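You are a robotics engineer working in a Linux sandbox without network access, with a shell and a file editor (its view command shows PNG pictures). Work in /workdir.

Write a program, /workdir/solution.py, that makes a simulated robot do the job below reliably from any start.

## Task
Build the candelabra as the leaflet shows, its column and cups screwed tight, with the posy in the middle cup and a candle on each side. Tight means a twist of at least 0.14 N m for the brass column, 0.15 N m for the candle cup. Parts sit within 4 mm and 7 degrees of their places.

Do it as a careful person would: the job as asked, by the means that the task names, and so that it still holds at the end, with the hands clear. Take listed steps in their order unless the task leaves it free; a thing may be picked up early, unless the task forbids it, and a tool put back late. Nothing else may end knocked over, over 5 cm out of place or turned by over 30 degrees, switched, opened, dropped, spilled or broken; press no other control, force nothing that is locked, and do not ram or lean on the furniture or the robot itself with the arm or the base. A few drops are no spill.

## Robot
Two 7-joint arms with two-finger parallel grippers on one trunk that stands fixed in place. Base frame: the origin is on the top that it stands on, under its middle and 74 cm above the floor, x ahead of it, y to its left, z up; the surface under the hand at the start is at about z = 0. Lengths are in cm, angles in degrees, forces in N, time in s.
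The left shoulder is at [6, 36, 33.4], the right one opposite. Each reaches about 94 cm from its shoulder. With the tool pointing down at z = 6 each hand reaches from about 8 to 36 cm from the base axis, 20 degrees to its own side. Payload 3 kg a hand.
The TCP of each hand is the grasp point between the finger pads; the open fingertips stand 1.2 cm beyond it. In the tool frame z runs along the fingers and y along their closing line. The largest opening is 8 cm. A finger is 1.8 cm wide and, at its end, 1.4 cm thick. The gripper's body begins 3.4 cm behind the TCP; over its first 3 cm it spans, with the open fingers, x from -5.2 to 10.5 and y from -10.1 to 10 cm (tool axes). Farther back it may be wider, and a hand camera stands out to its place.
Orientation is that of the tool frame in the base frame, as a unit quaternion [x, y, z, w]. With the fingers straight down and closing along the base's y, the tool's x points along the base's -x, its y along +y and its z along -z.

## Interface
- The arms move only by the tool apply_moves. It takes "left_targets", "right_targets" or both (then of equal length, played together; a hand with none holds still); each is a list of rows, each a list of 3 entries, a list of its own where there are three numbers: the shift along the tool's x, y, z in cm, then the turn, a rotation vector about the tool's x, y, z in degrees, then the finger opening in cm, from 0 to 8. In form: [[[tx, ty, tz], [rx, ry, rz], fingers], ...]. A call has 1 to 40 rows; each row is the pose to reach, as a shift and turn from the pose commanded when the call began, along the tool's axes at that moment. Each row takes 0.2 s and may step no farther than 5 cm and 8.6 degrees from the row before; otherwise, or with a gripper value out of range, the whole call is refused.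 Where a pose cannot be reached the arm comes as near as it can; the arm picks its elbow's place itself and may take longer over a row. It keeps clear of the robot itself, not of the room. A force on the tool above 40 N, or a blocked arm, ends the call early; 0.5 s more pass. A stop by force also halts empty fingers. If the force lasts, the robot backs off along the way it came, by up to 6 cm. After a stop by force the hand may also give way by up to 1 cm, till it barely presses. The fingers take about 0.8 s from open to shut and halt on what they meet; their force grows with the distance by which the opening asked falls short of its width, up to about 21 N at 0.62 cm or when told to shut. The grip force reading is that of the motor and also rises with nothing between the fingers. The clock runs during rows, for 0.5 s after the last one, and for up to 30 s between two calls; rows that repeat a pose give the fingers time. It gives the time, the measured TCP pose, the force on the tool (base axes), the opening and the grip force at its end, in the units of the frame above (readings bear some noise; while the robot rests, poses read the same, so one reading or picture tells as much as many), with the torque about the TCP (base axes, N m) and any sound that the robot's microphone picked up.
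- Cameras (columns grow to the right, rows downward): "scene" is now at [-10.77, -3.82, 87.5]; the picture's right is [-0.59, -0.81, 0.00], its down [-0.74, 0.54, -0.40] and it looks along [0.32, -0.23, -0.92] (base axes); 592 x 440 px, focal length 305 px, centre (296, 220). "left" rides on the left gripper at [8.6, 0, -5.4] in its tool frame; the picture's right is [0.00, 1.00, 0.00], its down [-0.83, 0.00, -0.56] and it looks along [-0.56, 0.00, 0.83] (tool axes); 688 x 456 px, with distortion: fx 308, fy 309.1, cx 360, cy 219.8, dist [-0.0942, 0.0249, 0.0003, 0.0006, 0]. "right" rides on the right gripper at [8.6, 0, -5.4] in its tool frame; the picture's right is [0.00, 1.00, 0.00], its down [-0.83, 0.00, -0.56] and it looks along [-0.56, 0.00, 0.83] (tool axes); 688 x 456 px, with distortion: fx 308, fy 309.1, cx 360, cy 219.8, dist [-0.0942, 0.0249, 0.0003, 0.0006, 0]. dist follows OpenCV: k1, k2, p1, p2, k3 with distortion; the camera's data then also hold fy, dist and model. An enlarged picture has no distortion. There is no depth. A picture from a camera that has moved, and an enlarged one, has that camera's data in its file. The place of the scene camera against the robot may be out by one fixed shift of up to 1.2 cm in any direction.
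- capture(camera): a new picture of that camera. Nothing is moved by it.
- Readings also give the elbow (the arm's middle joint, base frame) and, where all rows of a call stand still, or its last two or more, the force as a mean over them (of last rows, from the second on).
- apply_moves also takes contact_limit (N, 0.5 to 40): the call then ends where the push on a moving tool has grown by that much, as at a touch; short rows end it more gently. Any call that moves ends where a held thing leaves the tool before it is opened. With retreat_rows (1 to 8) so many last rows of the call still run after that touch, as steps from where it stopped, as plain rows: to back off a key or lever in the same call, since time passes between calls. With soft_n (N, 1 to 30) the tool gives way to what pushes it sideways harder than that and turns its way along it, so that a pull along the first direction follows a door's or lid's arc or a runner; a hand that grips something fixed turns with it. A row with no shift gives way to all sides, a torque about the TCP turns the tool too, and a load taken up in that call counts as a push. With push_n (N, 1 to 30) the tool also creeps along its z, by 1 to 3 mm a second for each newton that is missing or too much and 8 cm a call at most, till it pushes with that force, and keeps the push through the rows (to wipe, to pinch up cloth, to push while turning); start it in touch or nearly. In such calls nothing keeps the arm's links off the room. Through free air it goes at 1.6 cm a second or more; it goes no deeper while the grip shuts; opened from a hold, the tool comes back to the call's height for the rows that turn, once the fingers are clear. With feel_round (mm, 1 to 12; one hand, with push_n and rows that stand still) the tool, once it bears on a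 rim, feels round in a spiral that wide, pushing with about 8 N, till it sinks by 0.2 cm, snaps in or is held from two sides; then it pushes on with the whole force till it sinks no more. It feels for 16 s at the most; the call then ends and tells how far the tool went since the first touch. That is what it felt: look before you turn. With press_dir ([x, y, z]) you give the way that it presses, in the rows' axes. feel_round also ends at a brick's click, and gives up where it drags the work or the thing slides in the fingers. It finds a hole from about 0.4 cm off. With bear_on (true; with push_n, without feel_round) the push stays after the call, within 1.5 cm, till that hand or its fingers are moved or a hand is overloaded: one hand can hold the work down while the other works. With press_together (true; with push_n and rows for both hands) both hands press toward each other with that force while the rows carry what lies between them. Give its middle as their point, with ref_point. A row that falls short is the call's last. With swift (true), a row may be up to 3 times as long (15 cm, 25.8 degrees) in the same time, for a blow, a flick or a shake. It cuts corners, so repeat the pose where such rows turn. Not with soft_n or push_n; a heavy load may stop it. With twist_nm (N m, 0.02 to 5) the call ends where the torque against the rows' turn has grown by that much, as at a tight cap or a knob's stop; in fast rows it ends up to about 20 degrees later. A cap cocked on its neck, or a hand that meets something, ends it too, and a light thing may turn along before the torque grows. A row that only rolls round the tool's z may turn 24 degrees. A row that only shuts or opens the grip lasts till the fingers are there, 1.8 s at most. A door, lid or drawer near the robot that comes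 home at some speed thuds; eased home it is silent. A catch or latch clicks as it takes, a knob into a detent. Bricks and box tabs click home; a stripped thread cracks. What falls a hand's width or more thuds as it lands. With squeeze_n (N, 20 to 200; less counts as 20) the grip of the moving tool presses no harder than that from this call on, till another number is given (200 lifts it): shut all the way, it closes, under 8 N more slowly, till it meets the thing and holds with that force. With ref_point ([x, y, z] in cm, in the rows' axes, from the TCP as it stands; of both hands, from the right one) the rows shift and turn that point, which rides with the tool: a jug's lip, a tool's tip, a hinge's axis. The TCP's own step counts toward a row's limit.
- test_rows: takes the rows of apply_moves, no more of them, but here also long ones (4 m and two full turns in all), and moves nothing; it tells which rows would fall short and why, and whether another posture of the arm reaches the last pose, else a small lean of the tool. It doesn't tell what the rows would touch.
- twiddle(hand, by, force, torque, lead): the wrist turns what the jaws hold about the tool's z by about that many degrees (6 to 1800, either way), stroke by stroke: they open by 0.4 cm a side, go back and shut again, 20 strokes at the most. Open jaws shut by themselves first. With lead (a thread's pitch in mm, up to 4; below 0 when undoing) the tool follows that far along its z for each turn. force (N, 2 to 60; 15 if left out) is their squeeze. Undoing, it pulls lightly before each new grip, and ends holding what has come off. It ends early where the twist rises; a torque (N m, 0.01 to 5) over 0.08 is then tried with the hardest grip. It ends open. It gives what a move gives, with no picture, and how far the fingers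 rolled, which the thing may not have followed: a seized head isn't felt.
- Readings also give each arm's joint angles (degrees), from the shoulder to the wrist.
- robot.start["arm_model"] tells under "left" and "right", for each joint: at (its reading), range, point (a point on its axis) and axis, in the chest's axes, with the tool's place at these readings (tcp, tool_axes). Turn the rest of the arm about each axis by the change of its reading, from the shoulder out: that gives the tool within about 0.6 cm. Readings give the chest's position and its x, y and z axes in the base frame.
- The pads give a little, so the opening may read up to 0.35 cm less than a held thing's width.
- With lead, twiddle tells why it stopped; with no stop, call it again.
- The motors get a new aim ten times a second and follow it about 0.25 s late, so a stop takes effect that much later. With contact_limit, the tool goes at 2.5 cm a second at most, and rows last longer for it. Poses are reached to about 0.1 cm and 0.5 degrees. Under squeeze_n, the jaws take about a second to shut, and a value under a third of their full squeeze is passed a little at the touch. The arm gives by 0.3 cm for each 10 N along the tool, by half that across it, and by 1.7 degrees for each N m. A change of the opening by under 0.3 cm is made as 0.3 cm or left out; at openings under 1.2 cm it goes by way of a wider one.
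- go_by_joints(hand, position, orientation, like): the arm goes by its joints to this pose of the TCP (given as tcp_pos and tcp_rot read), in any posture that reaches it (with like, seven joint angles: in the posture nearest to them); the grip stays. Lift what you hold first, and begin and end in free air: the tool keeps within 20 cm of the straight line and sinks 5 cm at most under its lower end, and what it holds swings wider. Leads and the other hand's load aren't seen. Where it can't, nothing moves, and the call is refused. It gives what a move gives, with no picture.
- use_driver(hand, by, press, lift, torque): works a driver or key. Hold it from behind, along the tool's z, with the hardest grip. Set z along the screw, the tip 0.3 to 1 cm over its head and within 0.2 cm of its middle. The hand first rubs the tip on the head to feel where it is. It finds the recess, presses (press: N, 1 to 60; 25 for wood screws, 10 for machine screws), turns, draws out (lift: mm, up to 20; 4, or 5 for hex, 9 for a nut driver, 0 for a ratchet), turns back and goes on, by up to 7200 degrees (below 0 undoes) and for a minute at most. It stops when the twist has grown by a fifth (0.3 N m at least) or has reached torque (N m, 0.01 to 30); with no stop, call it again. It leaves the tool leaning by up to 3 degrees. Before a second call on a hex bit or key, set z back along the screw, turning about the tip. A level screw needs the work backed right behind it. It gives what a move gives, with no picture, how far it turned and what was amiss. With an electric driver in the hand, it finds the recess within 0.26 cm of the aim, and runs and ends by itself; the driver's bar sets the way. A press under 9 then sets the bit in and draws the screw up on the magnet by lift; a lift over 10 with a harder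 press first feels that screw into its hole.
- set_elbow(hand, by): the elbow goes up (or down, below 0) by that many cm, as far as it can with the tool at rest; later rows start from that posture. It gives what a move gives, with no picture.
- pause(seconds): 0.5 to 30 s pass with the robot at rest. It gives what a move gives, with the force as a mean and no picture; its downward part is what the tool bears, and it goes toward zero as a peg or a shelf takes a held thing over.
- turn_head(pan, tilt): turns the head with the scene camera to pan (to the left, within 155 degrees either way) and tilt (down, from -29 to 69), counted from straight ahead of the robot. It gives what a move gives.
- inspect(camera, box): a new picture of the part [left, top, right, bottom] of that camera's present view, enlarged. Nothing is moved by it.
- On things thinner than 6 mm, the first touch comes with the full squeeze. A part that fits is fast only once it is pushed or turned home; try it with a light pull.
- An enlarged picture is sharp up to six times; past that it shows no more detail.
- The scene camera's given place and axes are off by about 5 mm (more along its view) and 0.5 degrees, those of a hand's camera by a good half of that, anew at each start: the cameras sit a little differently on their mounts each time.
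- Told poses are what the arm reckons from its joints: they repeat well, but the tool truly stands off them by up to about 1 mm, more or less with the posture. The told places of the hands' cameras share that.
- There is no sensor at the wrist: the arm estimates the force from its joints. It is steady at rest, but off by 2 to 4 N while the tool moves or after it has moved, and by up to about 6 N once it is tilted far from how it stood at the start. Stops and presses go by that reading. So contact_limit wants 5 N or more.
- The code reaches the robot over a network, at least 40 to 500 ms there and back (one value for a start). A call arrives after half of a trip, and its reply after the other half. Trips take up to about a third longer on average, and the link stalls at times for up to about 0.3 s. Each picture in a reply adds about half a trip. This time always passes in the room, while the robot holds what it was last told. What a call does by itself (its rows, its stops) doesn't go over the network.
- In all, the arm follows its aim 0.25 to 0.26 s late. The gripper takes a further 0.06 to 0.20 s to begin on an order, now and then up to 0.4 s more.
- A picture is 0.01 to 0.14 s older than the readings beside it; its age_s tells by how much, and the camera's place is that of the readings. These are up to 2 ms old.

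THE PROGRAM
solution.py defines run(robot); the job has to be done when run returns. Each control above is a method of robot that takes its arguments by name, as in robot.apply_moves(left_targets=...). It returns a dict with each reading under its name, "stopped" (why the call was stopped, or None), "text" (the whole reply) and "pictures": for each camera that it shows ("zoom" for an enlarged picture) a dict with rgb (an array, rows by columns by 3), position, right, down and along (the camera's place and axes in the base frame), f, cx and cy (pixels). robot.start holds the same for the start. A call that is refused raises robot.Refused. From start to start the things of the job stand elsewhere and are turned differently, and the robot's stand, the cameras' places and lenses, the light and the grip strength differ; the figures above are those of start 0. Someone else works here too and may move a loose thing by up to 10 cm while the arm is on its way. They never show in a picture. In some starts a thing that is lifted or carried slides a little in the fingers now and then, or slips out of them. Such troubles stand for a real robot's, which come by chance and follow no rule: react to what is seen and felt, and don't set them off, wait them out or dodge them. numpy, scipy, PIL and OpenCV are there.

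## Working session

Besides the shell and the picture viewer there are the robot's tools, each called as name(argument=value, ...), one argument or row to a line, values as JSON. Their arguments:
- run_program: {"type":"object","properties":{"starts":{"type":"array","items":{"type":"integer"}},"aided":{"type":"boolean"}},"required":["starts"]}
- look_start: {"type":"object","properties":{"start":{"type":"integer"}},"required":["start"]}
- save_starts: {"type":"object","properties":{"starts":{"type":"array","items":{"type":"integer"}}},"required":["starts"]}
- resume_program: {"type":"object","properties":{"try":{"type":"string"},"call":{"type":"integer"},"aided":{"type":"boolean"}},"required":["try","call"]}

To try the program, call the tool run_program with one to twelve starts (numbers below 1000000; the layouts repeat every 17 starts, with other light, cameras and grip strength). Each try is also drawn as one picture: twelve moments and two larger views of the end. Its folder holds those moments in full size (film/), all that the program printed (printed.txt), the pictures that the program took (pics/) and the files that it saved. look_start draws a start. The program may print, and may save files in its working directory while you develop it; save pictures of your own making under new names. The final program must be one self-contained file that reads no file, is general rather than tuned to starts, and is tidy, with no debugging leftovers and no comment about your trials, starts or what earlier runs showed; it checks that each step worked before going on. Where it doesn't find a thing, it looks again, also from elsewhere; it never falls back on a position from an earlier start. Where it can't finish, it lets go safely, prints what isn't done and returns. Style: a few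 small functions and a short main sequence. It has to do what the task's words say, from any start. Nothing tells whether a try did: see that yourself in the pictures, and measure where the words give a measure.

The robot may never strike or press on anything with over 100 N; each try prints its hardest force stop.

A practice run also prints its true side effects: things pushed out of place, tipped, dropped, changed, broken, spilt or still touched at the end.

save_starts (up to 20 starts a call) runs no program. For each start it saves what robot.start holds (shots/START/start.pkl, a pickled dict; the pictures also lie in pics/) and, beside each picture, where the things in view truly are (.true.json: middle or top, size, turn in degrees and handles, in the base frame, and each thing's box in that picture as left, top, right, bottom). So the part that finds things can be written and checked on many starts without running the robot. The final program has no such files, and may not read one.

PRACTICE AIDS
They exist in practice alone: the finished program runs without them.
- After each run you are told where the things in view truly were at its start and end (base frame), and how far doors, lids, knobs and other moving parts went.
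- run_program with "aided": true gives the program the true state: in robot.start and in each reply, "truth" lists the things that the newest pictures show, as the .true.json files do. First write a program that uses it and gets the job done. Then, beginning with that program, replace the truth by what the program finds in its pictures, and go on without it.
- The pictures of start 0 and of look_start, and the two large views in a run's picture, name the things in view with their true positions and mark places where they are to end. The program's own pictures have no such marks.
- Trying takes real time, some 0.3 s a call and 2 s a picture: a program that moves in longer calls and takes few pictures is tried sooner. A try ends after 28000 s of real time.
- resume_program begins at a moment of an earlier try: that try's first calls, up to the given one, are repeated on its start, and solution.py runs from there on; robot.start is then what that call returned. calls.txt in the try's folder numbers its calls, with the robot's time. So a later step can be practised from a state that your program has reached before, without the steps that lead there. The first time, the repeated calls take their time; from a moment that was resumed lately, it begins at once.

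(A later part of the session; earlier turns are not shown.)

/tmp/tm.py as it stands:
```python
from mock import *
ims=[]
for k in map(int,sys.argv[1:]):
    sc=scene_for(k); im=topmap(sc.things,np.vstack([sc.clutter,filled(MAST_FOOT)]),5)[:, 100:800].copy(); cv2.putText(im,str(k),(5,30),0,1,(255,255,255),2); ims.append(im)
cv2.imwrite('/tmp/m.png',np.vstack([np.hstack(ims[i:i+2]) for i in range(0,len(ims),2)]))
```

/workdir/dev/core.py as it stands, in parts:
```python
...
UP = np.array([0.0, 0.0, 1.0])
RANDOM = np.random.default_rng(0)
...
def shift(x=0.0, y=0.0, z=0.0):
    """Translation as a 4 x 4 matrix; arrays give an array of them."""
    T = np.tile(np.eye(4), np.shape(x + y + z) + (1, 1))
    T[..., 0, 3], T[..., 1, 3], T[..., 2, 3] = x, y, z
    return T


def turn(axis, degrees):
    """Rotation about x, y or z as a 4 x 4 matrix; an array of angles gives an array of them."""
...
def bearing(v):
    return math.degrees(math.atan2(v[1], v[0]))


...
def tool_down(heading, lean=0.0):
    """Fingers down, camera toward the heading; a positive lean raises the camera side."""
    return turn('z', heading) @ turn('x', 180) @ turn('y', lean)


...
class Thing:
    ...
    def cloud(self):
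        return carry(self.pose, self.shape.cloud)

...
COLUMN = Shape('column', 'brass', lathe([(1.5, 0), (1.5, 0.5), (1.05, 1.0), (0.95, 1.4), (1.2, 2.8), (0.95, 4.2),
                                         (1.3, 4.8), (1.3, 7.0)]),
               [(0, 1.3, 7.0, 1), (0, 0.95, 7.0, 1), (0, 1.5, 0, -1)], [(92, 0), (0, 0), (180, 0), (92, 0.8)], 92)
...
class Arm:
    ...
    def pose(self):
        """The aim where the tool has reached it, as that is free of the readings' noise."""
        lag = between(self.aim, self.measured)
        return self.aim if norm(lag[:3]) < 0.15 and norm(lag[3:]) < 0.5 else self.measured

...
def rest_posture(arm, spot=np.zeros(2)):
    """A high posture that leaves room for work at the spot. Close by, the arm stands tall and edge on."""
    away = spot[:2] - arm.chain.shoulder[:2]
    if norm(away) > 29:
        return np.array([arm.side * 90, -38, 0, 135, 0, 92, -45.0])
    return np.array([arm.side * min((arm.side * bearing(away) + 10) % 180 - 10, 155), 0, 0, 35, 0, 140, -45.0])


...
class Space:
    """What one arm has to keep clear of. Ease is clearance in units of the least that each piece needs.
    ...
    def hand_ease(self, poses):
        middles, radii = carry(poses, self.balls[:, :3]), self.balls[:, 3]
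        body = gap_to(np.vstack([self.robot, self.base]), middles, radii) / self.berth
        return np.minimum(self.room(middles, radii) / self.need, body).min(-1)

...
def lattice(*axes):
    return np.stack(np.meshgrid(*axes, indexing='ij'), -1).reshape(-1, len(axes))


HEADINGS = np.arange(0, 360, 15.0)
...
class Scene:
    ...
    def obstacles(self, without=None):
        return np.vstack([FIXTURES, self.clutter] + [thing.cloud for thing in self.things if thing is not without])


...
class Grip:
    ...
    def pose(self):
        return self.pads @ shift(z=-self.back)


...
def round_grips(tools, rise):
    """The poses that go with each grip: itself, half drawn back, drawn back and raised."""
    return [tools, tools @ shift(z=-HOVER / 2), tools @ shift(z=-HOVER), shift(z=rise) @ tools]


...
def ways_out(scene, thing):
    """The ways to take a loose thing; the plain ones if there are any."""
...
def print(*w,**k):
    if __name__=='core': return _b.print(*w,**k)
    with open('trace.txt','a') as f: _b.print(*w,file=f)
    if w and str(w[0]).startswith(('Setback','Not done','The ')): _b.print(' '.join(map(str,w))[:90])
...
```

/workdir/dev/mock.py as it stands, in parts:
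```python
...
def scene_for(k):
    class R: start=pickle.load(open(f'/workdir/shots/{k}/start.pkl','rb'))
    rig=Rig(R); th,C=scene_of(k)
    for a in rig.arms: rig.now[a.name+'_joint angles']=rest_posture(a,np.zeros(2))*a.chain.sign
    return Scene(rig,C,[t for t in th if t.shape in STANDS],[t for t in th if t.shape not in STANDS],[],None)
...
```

```bash
cd /workdir; cat src/g_look.py src/h_find.py; cat dev/dry.py dev/two dev/mk.sh
```

```text
# ---------------------------------------------------------------- finding things

def lattice(*axes):
    return np.stack(np.meshgrid(*axes, indexing='ij'), -1).reshape(-1, len(axes))


HEADINGS = np.arange(0, 360, 15.0)
FIXTURES = np.vstack([filled(MAST_FOOT), lattice([68.0], np.arange(-90, 90, 2), np.arange(20, 90, 2)),
                      lattice(np.arange(-30, 70, 2), [-88.0, 88.0], np.arange(0, 90, 2))])
UNSEEN = np.vstack([lattice(np.arange(-20, 70, 2), np.arange(-90, 90, 2), [28.0]), FIXTURES])
LOOKOUTS = [(56, 18, 20), (33, 4, 0), (14, 15, 0), (37, 36, 0), (18, 60, 0)]  # x, y, tilt toward the robot


def hide_robot(picture, rig, arm):
    """Mark the pixels in which the arms and the mast may show."""
    own = np.column_stack([arm.chain.balls(arm.joints), Chain.RADII])
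    balls = np.vstack([MAST + (-0.5, 0, 0, 0.6), own, arm_balls(arm.other, arm.other.joints)[:len(own)]]
                      + [base_balls(a) - (0, 0, 0, 1.5) for a in rig.arms])
    rows, columns = picture.covered.shape
    rays = unit(picture.ray(lattice(np.arange(0, rows, 4), np.arange(0, columns, 4))[:, ::-1] + 1.5))
    middles = balls[:, :3] - picture.pose[:3, 3]
    along = rays @ middles.T
    hit = ((along > balls[:, 3]) & ((middles ** 2).sum(1) - along ** 2 < balls[:, 3] ** 2)).any(1)
    picture.paint([piece for piece in MAST_FOOT if picture.depth(piece).min() > 1], picture.covered)
    picture.covered |= np.kron(hit.reshape(-(-rows // 4), -1), np.ones((4, 4), np.uint8))[:rows, :columns]


def rest(arm, obstacles, spot=np.zeros(2)):
    q = rest_posture(arm, spot)
    if abs(q - arm.joints).max() > 22:
        go(arm, q, obstacles)


def overview(rig, height):
    """Pictures straight down on the whole work top from both hands."""
    pictures = []
    for arm in rig.arms:
        rest(arm.other, UNSEEN)
        for x, y, tilt in LOOKOUTS:
            poses = shift(x, arm.side * y, height) @ turn('y', tilt) @ tool_down(HEADINGS, 30) @ shift(*-MOUNT[:3, 3])
            plans = Space(arm, UNSEEN, margin=1.0).plans(poses[:, None], 1.5 * abs(np.sin(np.radians(HEADINGS))))
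            if plans:
                go(arm, plans[0].joints[0], UNSEEN)
                pictures.append(arm.picture())
                hide_robot(pictures[-1], rig, arm)
    dump_survey(pictures)  # DEV
    return pictures


CELL = 0.4
FINE = (np.arange(-6, 54, CELL), np.arange(-76, 76, CELL), np.arange(CELL / 2, 13, CELL))
COARSE = (np.arange(-4, 70.0), np.arange(-86, 87.0), np.arange(0.5, 28))


def gather(pictures, maps, grid):
    """For each cell of the grid: the sum of the maps of the pictures that show it, and their number."""
    size = [len(axis) for axis in grid]
    total, count = np.zeros(size + [maps[0].shape[2]], np.float32), np.zeros(size, np.float32)
    for k, x in enumerate(grid[0]):
        cells = lattice([x], *grid[1:]).reshape(*size[1:], 3)
        for picture, image in zip(pictures, maps):
            u = picture.project(cells)
            shown = picture.shows(u)
            total[k] += sample(image, u).reshape(total[k].shape) * shown[..., None]
            count[k] += shown
    return total, count


def colour_hulls(pictures):
    """For each colour: how far the pictures agree that a cell of the fine grid has it."""
    colours = ['brass', 'wax', 'tape', 'wood', 'flower']
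    maps = [(255 * np.dstack([picture.likeness(colour) for colour in colours])).astype(np.uint8) for picture in pictures]
    total, count = gather(pictures, maps, FINE)
    return {colour: (total[..., k] / 255 / np.maximum(count, 1.3)) ** 2 for k, colour in enumerate(colours)}


def cell_of(points):
    index = np.round((points - [axis[0] for axis in FINE]) / CELL).astype(int)
    return tuple(np.moveaxis(index.clip(0, [len(axis) - 1 for axis in FINE]), -1, 0))


def guesses(shape, rest, hulls, count):
    """The poses of one kind of rest that best match the hull of the shape's colour: (score, pose)."""
    random, hull, pose = np.random.default_rng(0), hulls[shape.colour], shape.rested(*rest)
    body = carry(pose, shape.cloud)
    box = random.uniform(body.min(0) - 1.2, body.max(0) + 1.2, (8000, 3))
    beside = cKDTree(body[:, :2]).query(box[:, :2])[0] > 0.45
    shell = box[beside & (cKDTree(body).query(box)[0] < 1.1) & (box[:, 2] > rest[1] + 0.2)]
    heart = body[np.argmin(norm(body - body.mean(0)))]
    strong = np.argwhere(hull[:, :, cell_of(heart)[2]] > 0.3)
    spots = np.column_stack([FINE[0][strong[:, 0]], FINE[1][strong[:, 1]], np.zeros(len(strong))])
    spots = thinned(spots, 0.8 if len(spots) > 4000 else CELL / 2)
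    upright = rest[0] % 180 == 0
    yaws = [0.0] if upright and shape.round else np.arange(0, 180 if upright else 360, 10 if shape.round else 4)
    turned = turn('z', yaws) @ shift(-heart[0], -heart[1])

    def mean(volume, points):
        points = random.permutation(points)[:100]
        return np.array([volume[cell_of(spots[:, None] + carry(T, points))].mean(1) for T in turned])

    score = mean(hull, body) - mean(hull, shell)
    if shape is POSY:
        score *= 1 + 0.7 * mean(hulls['tape'], carry(pose, shape.body))
    found = []
    while len(found) < count and score.size and score.max() > 0.25:
        i, k = np.unravel_index(np.argmax(score), score.shape)
        found.append((score[i, k], shift(*spots[k]) @ turned[i] @ pose))
        score[:, norm(spots - spots[k]) < max(2, np.ptp(body[:, 0]) / 3)] = 0
    return found


def colour_share(thing, pictures):
    """The share of the thing's outline that has its colour. Of the posy, some of the tape has to show."""
    points, values = carry(thing.pose, thing.shape.body[::7]), [[0.0]]
    colour, weight = ('tape', 2.5) if thing.shape is POSY else (thing.shape.colour, 1.0)
    for picture in pictures:
        u, blooms = picture.project(points), picture.paint([carry(thing.pose, piece) for piece in thing.shape.blooms])
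        values.append(lookup(picture.likeness(colour), u)[picture.shows(u) & (lookup(blooms, u) == 0)])
    return min(weight * np.concatenate(values).mean(), 1.0)


def unlikely(thing, rest, known):
    """A forfeit for a rest that doesn't agree with what lies under the thing, or that is rare."""
    under = [other.shape.height for other in known if other.shape in STANDS
             and (abs(carry(inv(other.pose), thing.middle[None])) < other.shape.cloud.max(0))[0, :2].all()]
    agrees = 0 < rest[1] <= under[0] + 0.85 if under else rest[1] == 0
    return 0.2 * (not agrees) + 0.08 * (rest[0] == 180) + 0.2 * (thing.shape is DISH and rest[1] == 0.8)


def candidates(shape, count, hulls, pictures, known):
    """Things of the shape that may be there, fitted to the pictures: (merit, thing)."""
    rough = [(score - unlikely(Thing(shape, pose), rest, known), pose)
             for rest in shape.rests for score, pose in guesses(shape, rest, hulls, count + 3)]
    for score, pose in sorted(rough, key=lambda guess: -guess[0])[:3 + 3 * count]:
        pose, quality = refine(shape, pose, pictures, [0.3, 0.3, 0.05, 0, 0, 3])
        yield 0.7 * quality * colour_share(Thing(shape, pose), pictures) + 0.6 * score, Thing(shape, pose)


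def find(wanted, hulls, pictures, known):
    """The wanted shapes, as far as they are seen clear of the known things."""
    fitted = [fit for shape in dict.fromkeys(wanted)
              for fit in candidates(shape, wanted.count(shape), hulls, pictures, known)]
    found, wanted = [], list(wanted)
    for merit, thing in sorted(fitted, key=lambda fit: -fit[0]):
        thing.merit = merit  # DEV
        ALL.append(thing)  # DEV
        rivals = [other.cloud for other in known + found if other.shape.colour == thing.shape.colour]
        shared = rivals and np.mean(cKDTree(np.vstack(rivals)).query(thing.cloud[::5])[0] < 0.5) > 0.2
        if merit > (0.42 if thing.shape is POSY else 0.55) and thing.shape in wanted and not shared:
            found.append(thing)
            wanted.remove(thing.shape)
            hulls[thing.shape.colour][cell_of(thing.cloud)] = 0
    return found


def unexplained(picture, things):
    """The pixels that show neither the work top, the floor behind the robot, nor one of the things."""
    plain = picture.likeness('table')
    for thing in things:
        inside = cv2.dilate(picture.paint(thing.pieces), np.ones((7, 7))) > 0
        own = 1.0 if thing.shape is POSY else 1 - picture.likeness('flower')
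        plain = np.maximum(plain, inside * own)
    behind = picture.on_level(lattice(*map(np.arange, plain.shape))[:, ::-1], 0)[:, 0] < -4
    return cv2.medianBlur(((plain < 0.4) & ~behind.reshape(plain.shape)).astype(np.uint8), 5).astype(np.float32)


def clutter_in(pictures, things):
    """Points of whatever else stands on the top: the cells that no picture sees through."""
    plain, views = gather(pictures, [1 - unexplained(picture, things)[..., None] for picture in pictures], COARSE)
    free, cells = plain[..., 0] > 0.5, lattice(*COARSE)
    apart = cKDTree(np.vstack([thing.cloud for thing in things])).query(cells, distance_upper_bound=2)[0] > 1.2
    apart &= (norm(cells[:, :2] - [2, 0]) > 8) & (norm(abs(cells[:, :2]) - [6, 36]) > 13)
    solid = ~free & apart.reshape(free.shape) & (COARSE[2] < ceiling(~free[..., 0] & (views[..., 0] > 0))[..., None])
    solid[..., 0] &= ndimage.binary_opening(solid[..., 0] & (views[..., 0] > 0), np.ones((2, 2)))
    for level in range(1, solid.shape[2]):
        below = solid[..., level - 1]
        solid[..., level] &= (views[..., level] > 2) | below | ndimage.binary_dilation(below) & (views[..., level] > 0)
    lumps = ndimage.label(solid)[0]
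    solid &= np.bincount(lumps.ravel())[lumps] > 8
    solid = np.maximum.accumulate(solid[..., ::-1], axis=2)[..., ::-1]
    return cells[(solid & ~ndimage.binary_erosion(solid)).ravel()]


def ceiling(footprints):
    """How high things can be: only the wide leaflets are tall, and they lean back from their front edges."""
    wide = ndimage.binary_opening(footprints, np.ones((15, 15)))
    front = ndimage.minimum_filter1d(np.where(wide.any(0), wide.argmax(0), 99), 7)
    behind = np.arange(len(wide))[:, None] - front
    return np.where(behind < -6, 19, 2 * behind + 1.5)


ALL = []  # DEV
"kinematic rehearsal of the whole program on stored layouts: ./py dev/dry.py k... [-v]"
from mock import *
import core,collections
V='-v' in sys.argv
class Fake:
    class Refused(Exception): pass
    def __init__(s,sc): s.sc=sc; s.start=sc.rig.robot.start; s.t=0; s.n=collections.Counter(); s.worst=(9,); s.want=0; s.notes=[]
    def put(s,a,q,**k):
        T=a.chain.frames(q)[2]; s.n['calls']+=1
        return {a.name+'_joint angles':q*a.chain.sign,a.name+'_tcp_pos':T[:3,3],a.name+'_tcp_rot':Rotation.from_matrix(T[:3,:3]).as_quat(),'stopped':None,'text':'','t':s.t,**k}
    def watch(s,a,Q,what):
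        sp=Space(a,s.sc.obstacles()); T=a.chain.frames(Q)[2]; k=slice(20,44) if what=='line' else slice(0,None)
        room=min(sp.room(carry(T,sp.balls[k,:3]),sp.balls[k,3]).min(),sp.room(a.chain.balls(Q)[:,6:],Chain.RADII[6:]).min())
        sp.room=lambda m,r:np.full(m.shape[:-1],50.); sp.balls,sp.need=sp.balls[:44],sp.need[:44]; body=sp.ease(Q).min()*1.2
        if room<-.1 or body<.4:
            import traceback; fs=[f.name for f in traceback.extract_stack()]; f=[n for n in fs if n not in('line','play','call','apply_moves','watch','through','grip','go_by_joints','swing')][-1]
            M=np.concatenate([carry(T,sp.balls[20:,:3]),a.chain.balls(Q)],1); d=sp.tree.query(M)[0]-np.r_[sp.balls[20:,3],Chain.RADII]; i=np.unravel_index(d.argmin(),d.shape)
            if not any(n.startswith('%s %s '%(s.label,f)) for n in s.notes): s.notes.append('%s %s %s room %.1f body %.1f ball %d at %s'%(s.label,f,a.name[0],room,body,i[1]+20,sp.tree.data[sp.tree.query(M[i])[1]].round()))
    def go_by_joints(s,hand,position,orientation,like):
        a=s.sc.rig.arms[hand=='right']; q=np.array(like)*a.chain.sign; s.watch(a,np.linspace(a.joints,q,8),'swing'); s.t+=1.2+abs(q-a.joints).max()/50; s.n['swings']+=1
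        return s.put(a,q)
    def apply_moves(s,left_targets=None,right_targets=None,**o):
        a=s.sc.rig.arms[left_targets is None]; q=a.joints; Q=[]; rows=left_targets or right_targets; last=np.zeros(6)
        assert len(rows)<=40
        for r in rows:
            x=np.r_[r[0],r[1]]; d=between(nudge(last),nudge(x)); last=x
            assert norm(d[:3])<=5 and (norm(d[3:])<=8.6 or norm(d[3:5])<.01 and abs(d[5])<=24),(d,s.label)
            q,m=a.chain.follow(q[None],(a.aim@nudge(x))[None]); q=q[0]; Q.append(q)
        if m[0]>.3: s.notes.append('%s miss %.1f'%(s.label,m[0]))
        s.t+=.6+.2*len(rows); s.watch(a,np.array(Q),'line')
        return s.put(a,q,**{a.name+'_finger_gap':rows[-1][2] or s.want})
core.trace=lambda *w:print('     ',*w) if V and w[0] in('site','   rehearsal:','astray') else None
core.sight=core.look_again=lambda arm,thing:thing.pose
core.see_load=lambda arm:None
core.search=core.refine=lambda shape,pose,*a,**k:(pose,1.)
core.Arm.picture=lambda *a,**k:None
_stroke=core.stroke; _route=Space.route
def stroke(arm,grip,part,deg): _stroke(arm,grip,part,deg); return deg*(1 if deg==NIP else 5),.3*(deg==NIP)
core.stroke=stroke; core.checkpoint=lambda s:None
def rehearsal(k,sc=None):
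    sc=sc or scene_for(k); R=sc.rig.robot=Fake(sc); t0=time.process_time(); out=[]; R.label=''
    def route(self,a,b):
        t=time.process_time(); r=_route(self,a,b); t=time.process_time()-t
        if t>2.5 or r is None and self.margin<.5: R.notes.append('%s route m%.1f %s %.0fs'%(R.label,self.margin,r and len(r),t))
        return r
    Space.route=route
    for a in sc.rig.arms: sc.rig.now.update(R.put(a,a.joints)); a.aim=a.measured
    try:
        if sc.site is None: choose_site(sc)
        out.append('site %s %.0f (%.0fs):'%(sc.site[:2,3].round(),bearing(sc.site[:,0]),time.process_time()-t0))
        for _ in range(30):
            if not sc.due: break
            m=next_move(sc); R.want=m.grip.width if m.grip else 0; R.label=m.thing.shape.name
            out.append('SHOVE' if not m.grip else '%s%s%s%s'%(m.thing.shape.name[:3],m.arm.name[0].upper(),gname(m.grip).split()[1],'' if m.step else '*')+'!'*(m.grip.back==.65))
            carry_out(sc,m)
        R.label='end'; core.withdraw(sc)
    except Failed as why: out.append('FAILED: %s'%why)
    print(k,*out,'| t %.0f swings %d cpu %.0f'%(R.t,R.n['swings'],time.process_time()-t0),flush=True)
    if R.notes: print('     ','; '.join(list(dict.fromkeys(R.notes))[:7]),flush=True)
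if __name__=='__main__':
    for k in [int(x) for x in sys.argv[1:] if x!='-v']: rehearsal(k)
#!/bin/bash
# dev/two "args1" "args2": two dry runs side by side
cd /workdir; export OMP_NUM_THREADS=1 OPENBLAS_NUM_THREADS=1
./py dev/dry.py $1 > /tmp/d1.txt 2>&1 & ./py dev/dry.py $2 > /tmp/d2.txt 2>&1; wait; cat /tmp/d1.txt /tmp/d2.txt | cut -c1-420
#!/bin/bash
# solution.py = dev build (self-contained, with traces); optional extra file appended
cd /workdir; ./build; cat dev/core.py $1 > solution.py
```

```bash
cd /workdir; cat dev/hooks.py dev/mock.py; cat /tmp/d1.txt /tmp/d2.txt | cut -c1-300
```

```text
# development hooks; pasted after the sources in dev/core.py
import pickle as _pk, time as _time
np.set_printoptions(precision=2,suppress=True,linewidth=170)
MOST=5
import builtins as _b,os as _os
def print(*w,**k):
    if __name__=='core': return _b.print(*w,**k)
    with open('trace.txt','a') as f: _b.print(*w,file=f)
    if w and str(w[0]).startswith(('Setback','Not done','The ')): _b.print(' '.join(map(str,w))[:90])
_S=dict(t=0,n=0,rig=None,truth=None,cp=0)
def log_call(control,arguments,reply):
    _S['t']=reply.get('t',_S['t']); _S['n']+=1
    if reply.get('truth') is not None and control in('capture','inspect'): _S['truth']=reply['truth']
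    for l in reply['text'].split('\n'):
        if 'sound' in l or 'heard' in l or 'short' in l: print('      >>',control,l[:200])
_N={'foot':'candelabra foot','branch':'candelabra branch','seat':'candelabra branch','dish':'drip dish','candle':'short dinner candle','posy':'taped posy','column':'brass column','cup':'candle cup'}
def _draw(pic,shape,pose):
    im=pic.rgb[...,::-1].astype(np.uint8).copy(); im[pic.covered>0]=im[pic.covered>0]*.6
    p,n=edges_of(shape,pose,pic)
    for u in pic.project(p): cv2.circle(im,tuple(int(v) for v in u*16),20,(255,0,255),-1,cv2.LINE_AA,4)
    return im
def _g(g): return 'lean %.0f z%.1f'%(np.degrees(np.arctan2(g.pose[2,0],-g.pose[2,2])),g.pads[2,3])
def trace(*w):
    head='[%5.0f]'%_S['t']
    if len(w)==7 and isinstance(w[1],Shape):
        tag,shape,before,pose,q,extra,pics=w
        th=Thing(shape,pose); d=th.middle-Thing(shape,before).middle
        tr=[np.array(t['centre']) for t in _S['truth'] or [] if t['name']==_N.get(shape.name) and shape.name!='seat']
        e=min((th.middle-c for c in tr),key=norm) if tr else None
        name='f%04d_%s_%s.jpg'%(_S['t'],tag,shape.name)
        quiet=tag=='sight' and q>.5 and _S.get('last')=='stroke'
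        if quiet: return
        cv2.imwrite(name,np.hstack([_draw(p,shape,pose) for p in pics]))
        print(head,' ',tag,shape.name,th.middle,'moved',d,'%.1fdeg'%angle(before[:3,2],pose[:3,2]),'q %.2f x %.2f'%(q,extra),'' if e is None else 'err %s'%e)
    elif w[0]=='move':
        _S['last']='move'; m=w[1]; print(head,'MOVE',m.thing.shape.name,m.thing.middle.round(1),m.arm.name,_g(m.grip) if m.grip else 'SHOVE','->',m.step[1] if m.step else '' if not m.grip else ('station',m.leave.poses[0][:3,3].round(1)),'cost %.1f'%m.cost,'cpu %.0f'%_time.process_time())
    else: _S['last']=w[0]; print(head,' ',*[round(float(x),2) if isinstance(x,float) else x for x in w])
_SH={s.name:s for s in KIT+STANDS}
def checkpoint(scene):
    if scene.clutter is None or scene.held: return
    f=lambda L:[(t.shape.name,t.pose) for t in L]
    _pk.dump(dict(t=_S['t'],clutter=scene.clutter,stands=f(scene.stands),loose=f(scene.loose),built=[STEPS.index(s) for s in scene.built],site=scene.site,
        arms=[(a.mount,a.cast,a.aim,a.opening,{k:v for k,v in a.lens.items()}) for a in scene.rig.arms]),open('state_%07.1f.pkl'%_S['t'],'wb'))
def restored(robot,path):
    d=_pk.load(open(path,'rb')); robot.start.setdefault('pictures',{})
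    for n,a in zip(('left','right'),d['arms']): robot.start['pictures'].setdefault(n,a[4])
    rig=Rig(robot)
    for a,s in zip(rig.arms,d['arms']): a.mount,a.cast,a.aim,a.opening,a.lens=s
    f=lambda L:[Thing(_SH[n],p) for n,p in L]
    return Scene(rig,d['clutter'],f(d['stands']),f(d['loose']),[STEPS[i] for i in d['built']],d['site'])
def dump_survey(pictures):
    _pk.dump([dict(rgb=cv2.imencode('.png',p.rgb.astype(np.uint8))[1],covered=np.packbits(p.covered>0),pose=p.pose,f=p.focal,c=p.middle,dist=p.dist,
        cast=(np.log(cv2.GaussianBlur(p.rgb,(0,0),.6)[0,0]+6)@[1,-1,0]-p.red[0,0],np.log(cv2.GaussianBlur(p.rgb,(0,0),.6)[0,0]+6)@[0,1,-1]-p.yellow[0,0])) for p in pictures],open('survey_%04d.pkl'%_S['t'],'wb'))
def load_survey(path):
    out=[]
    for d in _pk.load(open(path,'rb')):
        p=Picture(dict(rgb=cv2.imdecode(d['rgb'],1),f=d['f'][0],fy=d['f'][1],cx=d['c'][0],cy=d['c'][1],dist=d['dist']),d['pose'],d['cast'])
        p.covered=np.unpackbits(d['covered'])[:p.covered.size].reshape(p.covered.shape); out.append(p)
    return out
_trace=trace
def trace(*w):
    _trace(*[x.split(';')[0].replace('stopped in ','').replace('the force on the tool changed by as much as was asked','touch')[:140] if isinstance(x,str) else x for x in w])
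Shape.__repr__=lambda s:s.name
from svs import *
import time,sys
def scene_for(k):
    class R: start=pickle.load(open(f'/workdir/shots/{k}/start.pkl','rb'))
    rig=Rig(R); th,C=scene_of(k)
    for a in rig.arms: rig.now[a.name+'_joint angles']=rest_posture(a,np.zeros(2))*a.chain.sign
    return Scene(rig,C,[t for t in th if t.shape in STANDS],[t for t in th if t.shape not in STANDS],[],None)
def gname(g): 
    return '(lean %.0f z%.1f)'%(np.degrees(np.arctan2(g.pose[2,0],-g.pose[2,2])),g.pose[2,3])
import json,glob
from PIL import Image
from core import _draw as overlay
def pic_of(run,n,i):
    "picture n of a run, taken by arm i, with the calibrated mount"
    d=pickle.load(open(sorted(glob.glob(f'/workdir/runs/{run}/state_*'))[0],'rb')); f=glob.glob(f'/workdir/runs/{run}/pics/{n:03d}_*.json')[0]
    j=json.load(open(f)); j['rgb']=np.array(Image.open(f[:-4]+'png'))[...,:3]
    C=np.eye(4); C[:3,:3]=np.array([j['right'],j['down'],j['along']]).T; C[:3,3]=j['position']
    return Picture(j,C@inv(MOUNT)@d['arms'][i][0],d['arms'][i][1])
def state_of(run,t):
    f=min(glob.glob(f'/workdir/runs/{run}/state_*'),key=lambda f:abs(float(f.split('state_')[1][:-4])-t))
    k=int(run.split('start')[1])%17
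    class R: start=pickle.load(open(f'/workdir/shots/{k}/start.pkl','rb'))
    sc=restored(R,f)
    for a in sc.rig.arms: sc.rig.now[a.name+'_joint angles']=rest_posture(a,np.zeros(2))*a.chain.sign
    return sc
def crop(im,u,r,s):
    x,y=map(int,u); return cv2.resize(im[max(y-r,0):y+r,max(x-r,0):x+r],(2*r*s,2*r*s),interpolation=cv2.INTER_CUBIC)
         rehearsal: no way to bring a column to its place
      site [23.1 10.1] 15 stays 2.6978609783035736 7 1
         rehearsal: no way to bring a column to its place
      site [26.5  3. ] 135  4.057814081873633 7 1
         rehearsal: no way to bring a column to its place
      site [26.5  3. ] 30  4.14151356545555 7 1
9 site [23. 10.] 15 (54s): FAILED: no way to bring a column to its place | t 0 swings 0 cpu 61
      site [43.  0.] 75  3.7669859134900454 9 12
1 site [43.  0.] 75 (85s): fooL-22 colL-52* colL0 braR20 disR0 disL15 disR-25* disR0 cupR0 cupL0 cupL70* cupL0 posR-62 canR-42 canR-42 | t 716 swings 172 cpu 184
      foot route m0.1 None 2s; cup lower l room -0.2 body 2.9 ball 40 at [ 19. -15.   1.]; cup release l room -0.2 body 3.0 ball 40 at [ 19. -15.   1.]
      site [ 38.5 -25.5] 75  5.122927879741316 7 12
4 site [ 38. -26.] 75 (99s): fooL-22 colR-52* colR0 braL95 disL15 disR15 disR0 cupR0 cupR54*! cupR0 cupR-30* cupR0 posR49*! posL-62 canR-42 canR-42 | t 756 swings 189 cpu 232
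      branch route m0.1 None 2s; posy route m1.5 None 8s; posy route m0.7 5 9s
      site [15.1  0.6] 60 stays 3.353151834168876 9 12
16 site [15.  1.] 60 (106s): colL75* colR0 braR-65 disR-15 disL25 disR31*! disR0 cupL0 cupR0 cupR0 posL-56*! FAILED: no clear way for the left arm | t 558 swings 135 cpu 213
       route m0.1 5 3s;  route m0.1 None 3s; column route m1.5 None 3s; column route m1.5 None 5s; column route m0.7 5 4s; dish route m0.1 None 2s; posy route m1.5 None 5s
```

```bash
cd /workdir; cat src/d_see.py; python3 -m pyflakes --version; nproc; free -m
```

```text
# ---------------------------------------------------------------- pictures

def ramp(v, low, high):
    return np.clip((v - low) / (high - low), 0, 1)


class Picture:
    """A picture with its camera's pose and lens; covered marks what the robot itself hides."""

    def __init__(self, data, pose, cast=(0.0, 0.0)):
        self.pose, self.rgb = pose, np.asarray(data['rgb'], np.float32)
        self.focal = np.array([data['f'], data.get('fy', data['f'])])
        self.middle = np.array([data['cx'], data['cy']])
        self.dist = np.array(data.get('dist', np.zeros(5)), float)
        self.size = np.array(self.rgb.shape[1::-1])
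        self.covered = np.zeros(self.rgb.shape[:2], np.uint8)
        log = np.log(cv2.GaussianBlur(self.rgb, (0, 0), 0.6) + 6)
        self.red, self.yellow = log[..., 0] - log[..., 1] - cast[0], log[..., 1] - log[..., 2] - cast[1]

    def likeness(self, colour):
        """From 0 to 1: how much each pixel has the colour."""
        a, b = self.red, self.yellow
        if colour == 'brass':
            return ramp(b - 1.5 * a, 0.08, 0.25) * ramp(a, -0.06, 0.02)
        if colour == 'tape':
            return ramp(-a, 0.08, 0.16) * ramp(b, 0.1, 0.3)
        if colour == 'wax':
            return ramp(a - 0.5 * b, 0.2, 0.32) * ramp(b - 0.4 * a, -0.05, 0.08)
        if colour == 'wood':
            bare = ramp(a + b, 0.3, 0.45) * ramp(-abs(b - 1.5 * a + 0.02), -0.15, -0.09)
            return np.minimum(bare + 0.7 * self.likeness('brass') + 0.7 * self.likeness('wax'), 1)
        if colour == 'flower':
            others = self.likeness('table') + self.likeness('wood') + self.likeness('brass') + self.likeness('wax')
            return cv2.morphologyEx(1 - np.minimum(others, 1), cv2.MORPH_OPEN, np.ones((3, 3)))
        return ramp(-a - b, 0.1, 0.18) * ramp(-a, -0.08, 0)

    def depth(self, points):
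        return (points - self.pose[:3, 3]) @ self.pose[:3, 2]

    def project(self, points):
        p = (points - self.pose[:3, 3]) @ self.pose[:3, :3]
        xy = p[..., :2] / np.maximum(p[..., 2:], 0.5)
        r = np.minimum((xy * xy).sum(-1, keepdims=True), 3.0)
        k1, k2, p1, p2 = self.dist[:4]
        xy = xy * (1 + k1 * r + k2 * r * r + 2 * (xy @ [p2, p1])[..., None].clip(-0.01, 0.01)) + r * [p2, p1]
        return xy * self.focal + self.middle

    def ray(self, pixels):
        K = np.array([[self.focal[0], 0, self.middle[0]], [0, self.focal[1], self.middle[1]], [0, 0, 1]])
        xy = cv2.undistortPoints(np.array(pixels, float).reshape(-1, 1, 2), K, self.dist)[:, 0]
        return np.column_stack([xy, np.ones(len(xy))]) @ self.pose[:3, :3].T

    def on_level(self, pixels, z):
        rays = self.ray(pixels)
        return self.pose[:3, 3] + rays * ((z - self.pose[2, 3]) / np.minimum(rays[:, 2], -0.02))[:, None]

    def shows(self, pixels, border=2):
        inside = ((pixels >= border) & (pixels < self.size - border - 1)).all(-1)
        return inside & (lookup(self.covered, pixels) == 0)

    def paint(self, pieces, mask=None):
        mask = np.zeros_like(self.covered) if mask is None else mask
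        for piece in pieces:
            hull = cv2.convexHull(np.round(self.project(piece).clip(-2e4, 2e4) * 16).astype(np.int32))
            cv2.fillConvexPoly(mask, hull, 1, shift=4)
        return mask


def lookup(image, pixels):
    u = np.round(pixels).astype(int)
    return image[u[..., 1].clip(0, image.shape[0] - 1), u[..., 0].clip(0, image.shape[1] - 1)]


def sample(image, pixels):
    u = pixels.astype(np.float32)
    return cv2.remap(image, u[..., 0], u[..., 1], cv2.INTER_LINEAR, borderMode=cv2.BORDER_REPLICATE)


def edges_of(shape, pose, picture):
    """Points of the shape's outline and of its facing rings, with their normals in the picture."""
    pieces = [carry(pose, piece) for piece in shape.pieces]
    mask = picture.paint(pieces)
    step = min(0.15, np.ptp(shape.body[:, 0]) / 20) * picture.focal[0] / picture.depth(pose[:3, 3]) + 1
    points, normals = [], []

    def walk(loop):
        d = np.diff(picture.project(loop), axis=0)
        length = np.r_[0, np.cumsum(norm(d) + 1e-6)]
        s = np.arange(step / 2, length[-1], step)
        k = np.searchsorted(length, s) - 1
        t = ((s - length[k]) / (length[k + 1] - length[k]))[:, None]
        return loop[k] * (1 - t) + loop[k + 1] * t, unit(d[k, ::-1] * [1, -1])

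    for piece in pieces:
        hull = cv2.convexHull(picture.project(piece).astype(np.float32), returnPoints=False)[:, 0]
        p, n = walk(piece[np.append(hull, hull[0])])
        outside = lookup(mask, picture.project(p) + 2.5 * n) == 0
        points.append(p[outside])
        normals.append(n[outside])
    eye = carry(inv(pose), picture.pose[None, :3, 3])[0]
    for x, radius, z, facing in shape.rings:
        if unit(eye - (x, 0, z))[2] * facing > 0.2:
            loop = carry(pose, circle(radius, z) + (x, 0, 0))
            p, n = walk(np.vstack([loop, loop[:1]]))
            points.append(p)
            normals.append(n)
    points, normals = np.vstack(points), np.vstack(normals)
    u, blooms = picture.project(points), picture.paint([carry(pose, piece * [1.2, 1.2, 1]) for piece in shape.blooms])
    seen = picture.shows(u, 4) & (lookup(blooms, u) == 0)
    return points[seen], normals[seen]


def edge_strength(picture, pixels, normals, offsets):
    """How sharply the colour changes across each edge point, at the offsets (pixels) along its normal."""
    lines = pixels[:, None] + offsets[..., None] * normals[:, None]
    along = normals[:, None, ::-1] * [1, -1]
    across = 0.8 * normals[:, None]
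    change = sum(sample(picture.rgb, lines + t * along + across) - sample(picture.rgb, lines + t * along - across)
                 for t in (-1.5, 0, 1.5)) / 3
    return norm(change) / (sample(picture.rgb, lines).mean(-1) + 40)


def align(views, spread, reach):
    """The change of some parameters that lays model edges on picture edges, and the share of them that fit.

    views: (picture, pixels, normals, pixels per cm, d(offset along the normal) / d(parameter)).
    spread: how far each parameter may be out. reach: how far (cm) the edges are searched.
    """
    t = np.linspace(-reach, reach, 81)
    strength = np.vstack([edge_strength(picture, u, n, scale[:, None] * t) for picture, u, n, scale, _ in views])
    J = np.vstack([slope / scale[:, None] for _, _, _, scale, slope in views]) * spread
    pixel = 1 / np.concatenate([view[3] for view in views])
    rows, worth = np.arange(len(J)), strength / (strength + 0.15)
    worth = worth - worth.mean(1, keepdims=True)
    x, random = np.zeros(len(spread)), np.random.default_rng(0)
    for width in (1.0, 0.5, 0.25, 0.12):
        smooth = ndimage.gaussian_filter1d(worth, 2.5 * width, axis=1)
        tries = np.vstack([x, x + width * random.uniform(-2, 2, (500, len(x)))])
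        score = smooth[rows, np.round((tries @ J.T / reach + 1) * 40).astype(int).clip(0, 80)].mean(1)
        x = tries[np.argmax(score - 0.002 * (tries ** 2).sum(1))]
    for width in (3.0, 2.0, 1.5):
        gate = width * np.maximum(pixel, 0.015)
        k = np.argmax(strength * np.exp(-0.5 * ((t - (J @ x)[:, None]) / gate[:, None]) ** 2), axis=1).clip(3, 77)
        for _ in range(2):
            k = k + np.argmax(strength[rows[:, None], k[:, None] + [-1, 0, 1]], axis=1) - 1
        a, b, c = strength[rows[:, None], k[:, None] + [-1, 0, 1]].T
        found = t[k] + (t[1] - t[0]) * (0.5 * (a - c) / np.minimum(a - 2 * b + c, -1e-6)).clip(-1, 1)
        for _ in range(3):
            weight = ramp(b, 0.04, 0.25) / (1 + (2 * (found - J @ x) / gate) ** 2) ** 2 / (2 * gate) ** 2
            x = np.linalg.solve((J.T * weight) @ J + np.eye(len(x)), (J.T * weight) @ found)
    return x * spread, np.mean((abs(found - J @ x) < gate) & (b > 0.08))


def linearise(picture, points, normals, moved, count):
    """One entry of align's views; moved(x) gives the points after the parameters changed by x."""
    u = picture.project(points)
    slope = [((picture.project(moved(0.01 * e)) - u) * normals).sum(1) / 0.01 for e in np.eye(count)]
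    return picture, u, normals, picture.focal[0] / picture.depth(points), np.column_stack(slope)


def refine(shape, pose, pictures, spread, axes=np.eye(4), reach=0.9):
    """Fit the shape's pose to the pictures' edges. spread: likely error along and about the given axes."""
    quality = 0.0
    for share in (1.0, 0.4):
        views = []
        for picture in pictures:
            points, normals = edges_of(shape, pose, picture)
            if len(points) > 15:
                views.append(linearise(picture, points, normals, lambda x: carry(jog(shape, pose, axes, x), points), 6))
        if not views:
            return pose, 0.0
        x, quality = align(views, share * np.array(spread, float), share * reach)
        pose = jog(shape, pose, axes, x) @ pose
    return pose, quality


def jog(shape, pose, axes, x):
    """The motion for a nudge along and about the given axes, laid through the shape's middle."""
    pivot = axes.copy()
    pivot[:3, 3] = (pose @ shift(z=shape.body[:, 2].mean()))[:3, 3]
    return pivot @ nudge(x) @ inv(pivot)


def search(shape, pose, pictures, spread, axes=np.eye(4)):
    """Like refine, but while the fit is poor it is tried again from poses round about."""
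    best = refine(shape, pose, pictures, spread, axes)
    for _ in range(24):
        if best[1] < 0.62:
            start = jog(shape, pose, axes, RANDOM.uniform(-1, 1, 6) * spread * [4, 4, 3, 2, 3, 3]) @ pose
            best = max(best, refine(shape, start, pictures, spread, axes), key=lambda fit: fit[1])
    return best


MOUNT = shift(8.6, 0, -5.4) @ turn('y', -34.2) @ turn('z', 90)


def finger_pieces(gap):
    """Convex pieces, in the tool frame, that cover the fingers."""
    def slab(z, x, inner, outer, s):
        return [(a, s * (gap / 2 + y), z) for a in (-x, x) for y in (inner, outer)]
    return [np.array(slab(*a, s) + slab(*b, s)) for s in (-1, 1) for a, b in (
        ((1.3, 0.98, -0.1, 1.5), (-0.7, 0.98, -0.1, 1.6)), ((-0.5, 1.0, 0.7, 1.7), (-3.6, 1.2, 0.5, 2.8)))]


def pad_edges(gap):
    """Lines in the tool frame where the dark finger pads end: (point, direction along the line)."""
    t = np.linspace(0, 1, 14)[:, None]
    lines = [((0.88, 0.93, -0.5), (0.88, 0.93, 0.8)), ((-0.7, 0.81, -0.59), (0.7, 0.81, -0.59)),
             ((0.88, 0.15, 0.95), (0.88, 0.8, 0.95)), ((-0.88, 0.15, -0.59), (-0.88, 0.7, -0.59))]
    ends = np.array([(np.array(line) + (0, gap / 2, 0)) * (1, s, 1) for line in lines for s in (-1, 1)])
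    return np.vstack([a + t * (b - a) for a, b in ends]), np.repeat(ends[:, 1] - ends[:, 0], len(t), axis=0)


def true_mount(pictures, gap):
    """Where a hand camera really sits in the tool frame, from its pictures of the finger pads."""
    points, directions = pad_edges(gap)
    dark = np.array([(x, s * (gap / 2 + y), z) for s in (-1, 1) for y in (0.15, 0.7)
                     for x, z in ((0.88, 0.7), (0.88, 0.1), (0.6, -0.59), (-0.5, -0.59))])
    light = np.array([(x, s * (gap / 2 + y), z) for s in (-1, 1) for x, y, z in (
        (0.88, 1.15, 0.7), (0.88, 1.15, 0.1), (0.88, 1.15, -0.5), (0.5, 1.0, -0.8), (-0.5, 1.0, -0.8))])
    steps = np.array(list(itertools.product(*[np.arange(-r, r, 0.06) for r in (0.9, 0.9, 1.4)])))
    first = pictures[0]
    first.pose = MOUNT
    grey, moves = np.log(first.rgb.mean(2) + 10), steps[:, None] @ MOUNT[:3, :3].T
    score = sum(sign * lookup(grey, first.project(p - moves)).mean(1) for sign, p in ((1, light), (-1, dark)))
    mount, quality = MOUNT @ shift(*steps[np.argmax(score - 0.01 * norm(steps))]), 0.0
    for reach in (0.3, 0.1):
        views = []
        for picture in pictures:
            picture.pose = mount
            u = picture.project(points)
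            seen = picture.shows(u)
            normals = unit((picture.project(points + 0.01 * directions) - u)[:, ::-1] * [1, -1])
            views.append(linearise(picture, points[seen], normals[seen],
                                   lambda x: carry(mount @ inv(nudge(x)) @ inv(mount), points[seen]), 6))
        x, quality = align(views, np.array([reach / 3] * 3 + [0.25] * 3), reach)
        mount = mount @ nudge(x)
    return mount, quality
2
               total        used        free      shared  buff/cache   available
Mem:            3984         355        3579          13         283        3629
Swap:              0           0           0
python3.13: No module named pyflakes
```

```bash
cd /workdir; ./build; cat > /tmp/s9.py <<'E'
from mock import *
import core
sc=scene_for(9); th=[t for t in sc.loose if t.shape is COLUMN][0]
print(th.middle, th.pose[:3,2], th.cloud.min(0), th.cloud.max(0))
thing=th; scene=sc
others, leans = scene.obstacles(thing), tool_down(*lattice(HEADINGS, [-35, -18, 0, 18, 35, 50]).T)
L=lattice(HEADINGS, [-35, -18, 0, 18, 35, 50])
headings = bearing(thing.pose[:3, 2]) + np.array([0, 180])
tree = cKDTree(others[others[:, 2] > thing.cloud[:, 2].min() + 0.2])
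for far, way in itertools.product((2.5, 4.5), turn('z', headings)[:, :3, 0]):
    moved = Thing(thing.shape, shift(*far * way) @ thing.pose)
    rear = thing.middle + way * ((thing.cloud - thing.middle) @ way).min()
    tips = shift(*rear[:2], thing.cloud[:, 2].min() + 1.4) @ leans @ shift(z=-0.6)
    options = np.stack([shift(*(far - 1.1) * way) @ tips, *round_grips(shift(*-2.0 * way) @ tips, 0)[:3]], 1)
    print(far,way,'moved clear',tree.query(moved.cloud)[0].min())
    for arm in scene.rig.arms:
        posture = rest_posture(arm.other, thing.middle)
        c = Space(arm, thing.cloud, 0.0, other=posture).hand_ease(options[:, 1:]).min(1)
        e = Space(arm, others, 0.0, other=posture).hand_ease(options)
        i=np.argmax(np.minimum(c,e.min(1))); print('  ',arm.name,L[i],c[i].round(2),e[i].round(2),(c>=1).sum(), (np.minimum(c,e.min(1))>=1).sum())
    print('  out',len(ways_out(replace(scene, loose=[moved if t is thing else t for t in scene.loose]), moved)))
E
./py /tmp/s9.py; python3 /tmp/tm.py 9 2>&1 | tail -1
```

```text
[7.65 0.39 1.43] [ 0.17 -0.99 -0.03] [ 5.59 -3.28  0.01] [9.52 4.1  3.05]
2.5 [ 0.17 -0.99  0.  ] moved clear 0.9139115831202577
   left [240.  50.] 1.24 [-0.06  1.24  2.8   2.71] 13 0
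   right [240.  50.] 1.24 [-0.06  1.24  2.8   2.71] 13 0
  out 0
2.5 [-0.17  0.99  0.  ] moved clear 1.1252727729710892
   left [195.  50.] -0.4 [-0.08  1.24  3.84  5.05] 19 0
   right [195.  50.] -0.4 [-0.08  1.24  3.84  5.05] 19 0
  out 0
4.5 [ 0.17 -0.99  0.  ] moved clear 1.2032002113790723
   left [240.  50.] 1.24 [-0.08  1.24  2.8   2.71] 13 0
   right [240.  50.] 1.24 [-0.08  1.24  2.8   2.71] 13 0
  out 4
4.5 [-0.17  0.99  0.  ] moved clear 1.131265394334168
   left [195.  50.] -0.4 [-0.09  1.24  3.84  5.05] 19 0
   right [195.  50.] -0.4 [-0.09  1.24  3.84  5.05] 19 0
  out 2
ModuleNotFoundError: No module named 'mock'
```

```bash
cd /workdir; ./py /tmp/tm.py 9 2>&1 | tail -1; ls shots/9/pics
```

```text
000_left.json
000_left.png
000_left.true.json
000_right.json
000_right.png
000_right.true.json
000_scene.json
000_scene.png
000_scene.true.json
```

View /tmp/m.png

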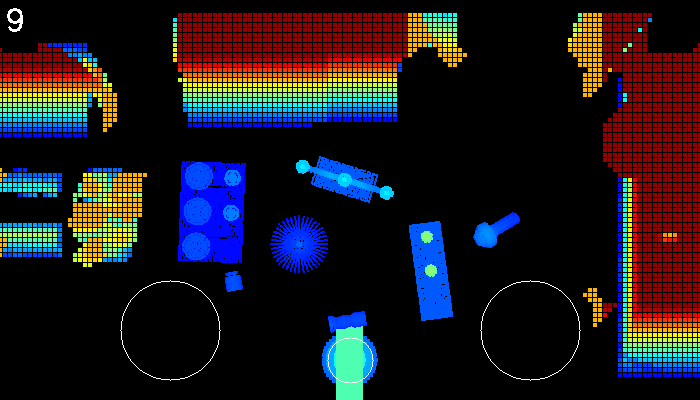

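```bash
cd /workdir; cat > /tmp/s9.py <<'E'
from mock import *
import core
sc=scene_for(9); th=[t for t in sc.loose if t.shape is COLUMN][0]
thing=th; scene=sc
others = scene.obstacles(thing)
headings = bearing(thing.pose[:3, 2]) + np.array([0, 180])
arm=sc.rig.arms[0]; posture = rest_posture(arm.other, thing.middle)
A=Space(arm, thing.cloud, 0.0, other=posture); B=Space(arm, others, 0.0, other=posture)
for far, way in itertools.product((3.0,3.5,4.0, 4.5), turn('z', headings)[:, :3, 0]):
    moved = Thing(thing.shape, shift(*far * way) @ thing.pose)
    rear = thing.middle + way * ((thing.cloud - thing.middle) @ way).min()
    u=RANDOM.uniform(-1,1,(4000,5))
    side=np.cross(way,UP)
    for sp in (.3,.2,.1,.05,0):
        tips = shift(*(rear+u[:,3:4]*.7*side+u[:,4:5]*.7*UP).T) @ tool_down(200*u[:,0],65*u[:,1])@turn('x',40*u[:,2]) @ shift(z=-0.9)
        options = np.stack([shift(*(far - 1.1) * way) @ tips, *round_grips(shift(*-2.0 * way) @ tips, 0)[:3]], 1)
        c=A.hand_ease(options[:,1:]).min(1); e=B.hand_ease(options).min(1); s=np.minimum(c,e); k=np.argsort(-s)[:30]; best=u[k[0]]
        u=(np.repeat(u[k],20,0)+RANDOM.normal(0,sp,(600,5))*[.2,1,1,1,1]).clip(-1,1)
    print(far,way,s.max().round(2),best*[200,65,40,.7,.7],'out',len(ways_out(replace(scene, loose=[moved if t is thing else t for t in scene.loose]), moved)))
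E
./py /tmp/s9.py
```

```text
3.0 [ 0.17 -0.99  0.  ] 1.64 [-169.97   54.52    3.66   -0.7     0.7 ] out 2
3.0 [-0.17  0.99  0.  ] 1.87 [150.33  47.76  25.9    0.7    0.69] out 0
3.5 [ 0.17 -0.99  0.  ] 1.63 [192.82  55.53  -1.49  -0.7    0.7 ] out 1
3.5 [-0.17  0.99  0.  ] 1.73 [162.76  50.76  21.3    0.63   0.65] out 0
4.0 [ 0.17 -0.99  0.  ] 1.62 [-170.31   54.48   -2.55   -0.7     0.7 ] out 7
4.0 [-0.17  0.99  0.  ] 1.69 [169.63  52.45  17.46   0.68   0.7 ] out 0
4.5 [ 0.17 -0.99  0.  ] 1.64 [-182.95   53.81   11.04   -0.7     0.7 ] out 4
4.5 [-0.17  0.99  0.  ] 1.66 [-184.72   53.84   11.7     0.7     0.67] out 1
```

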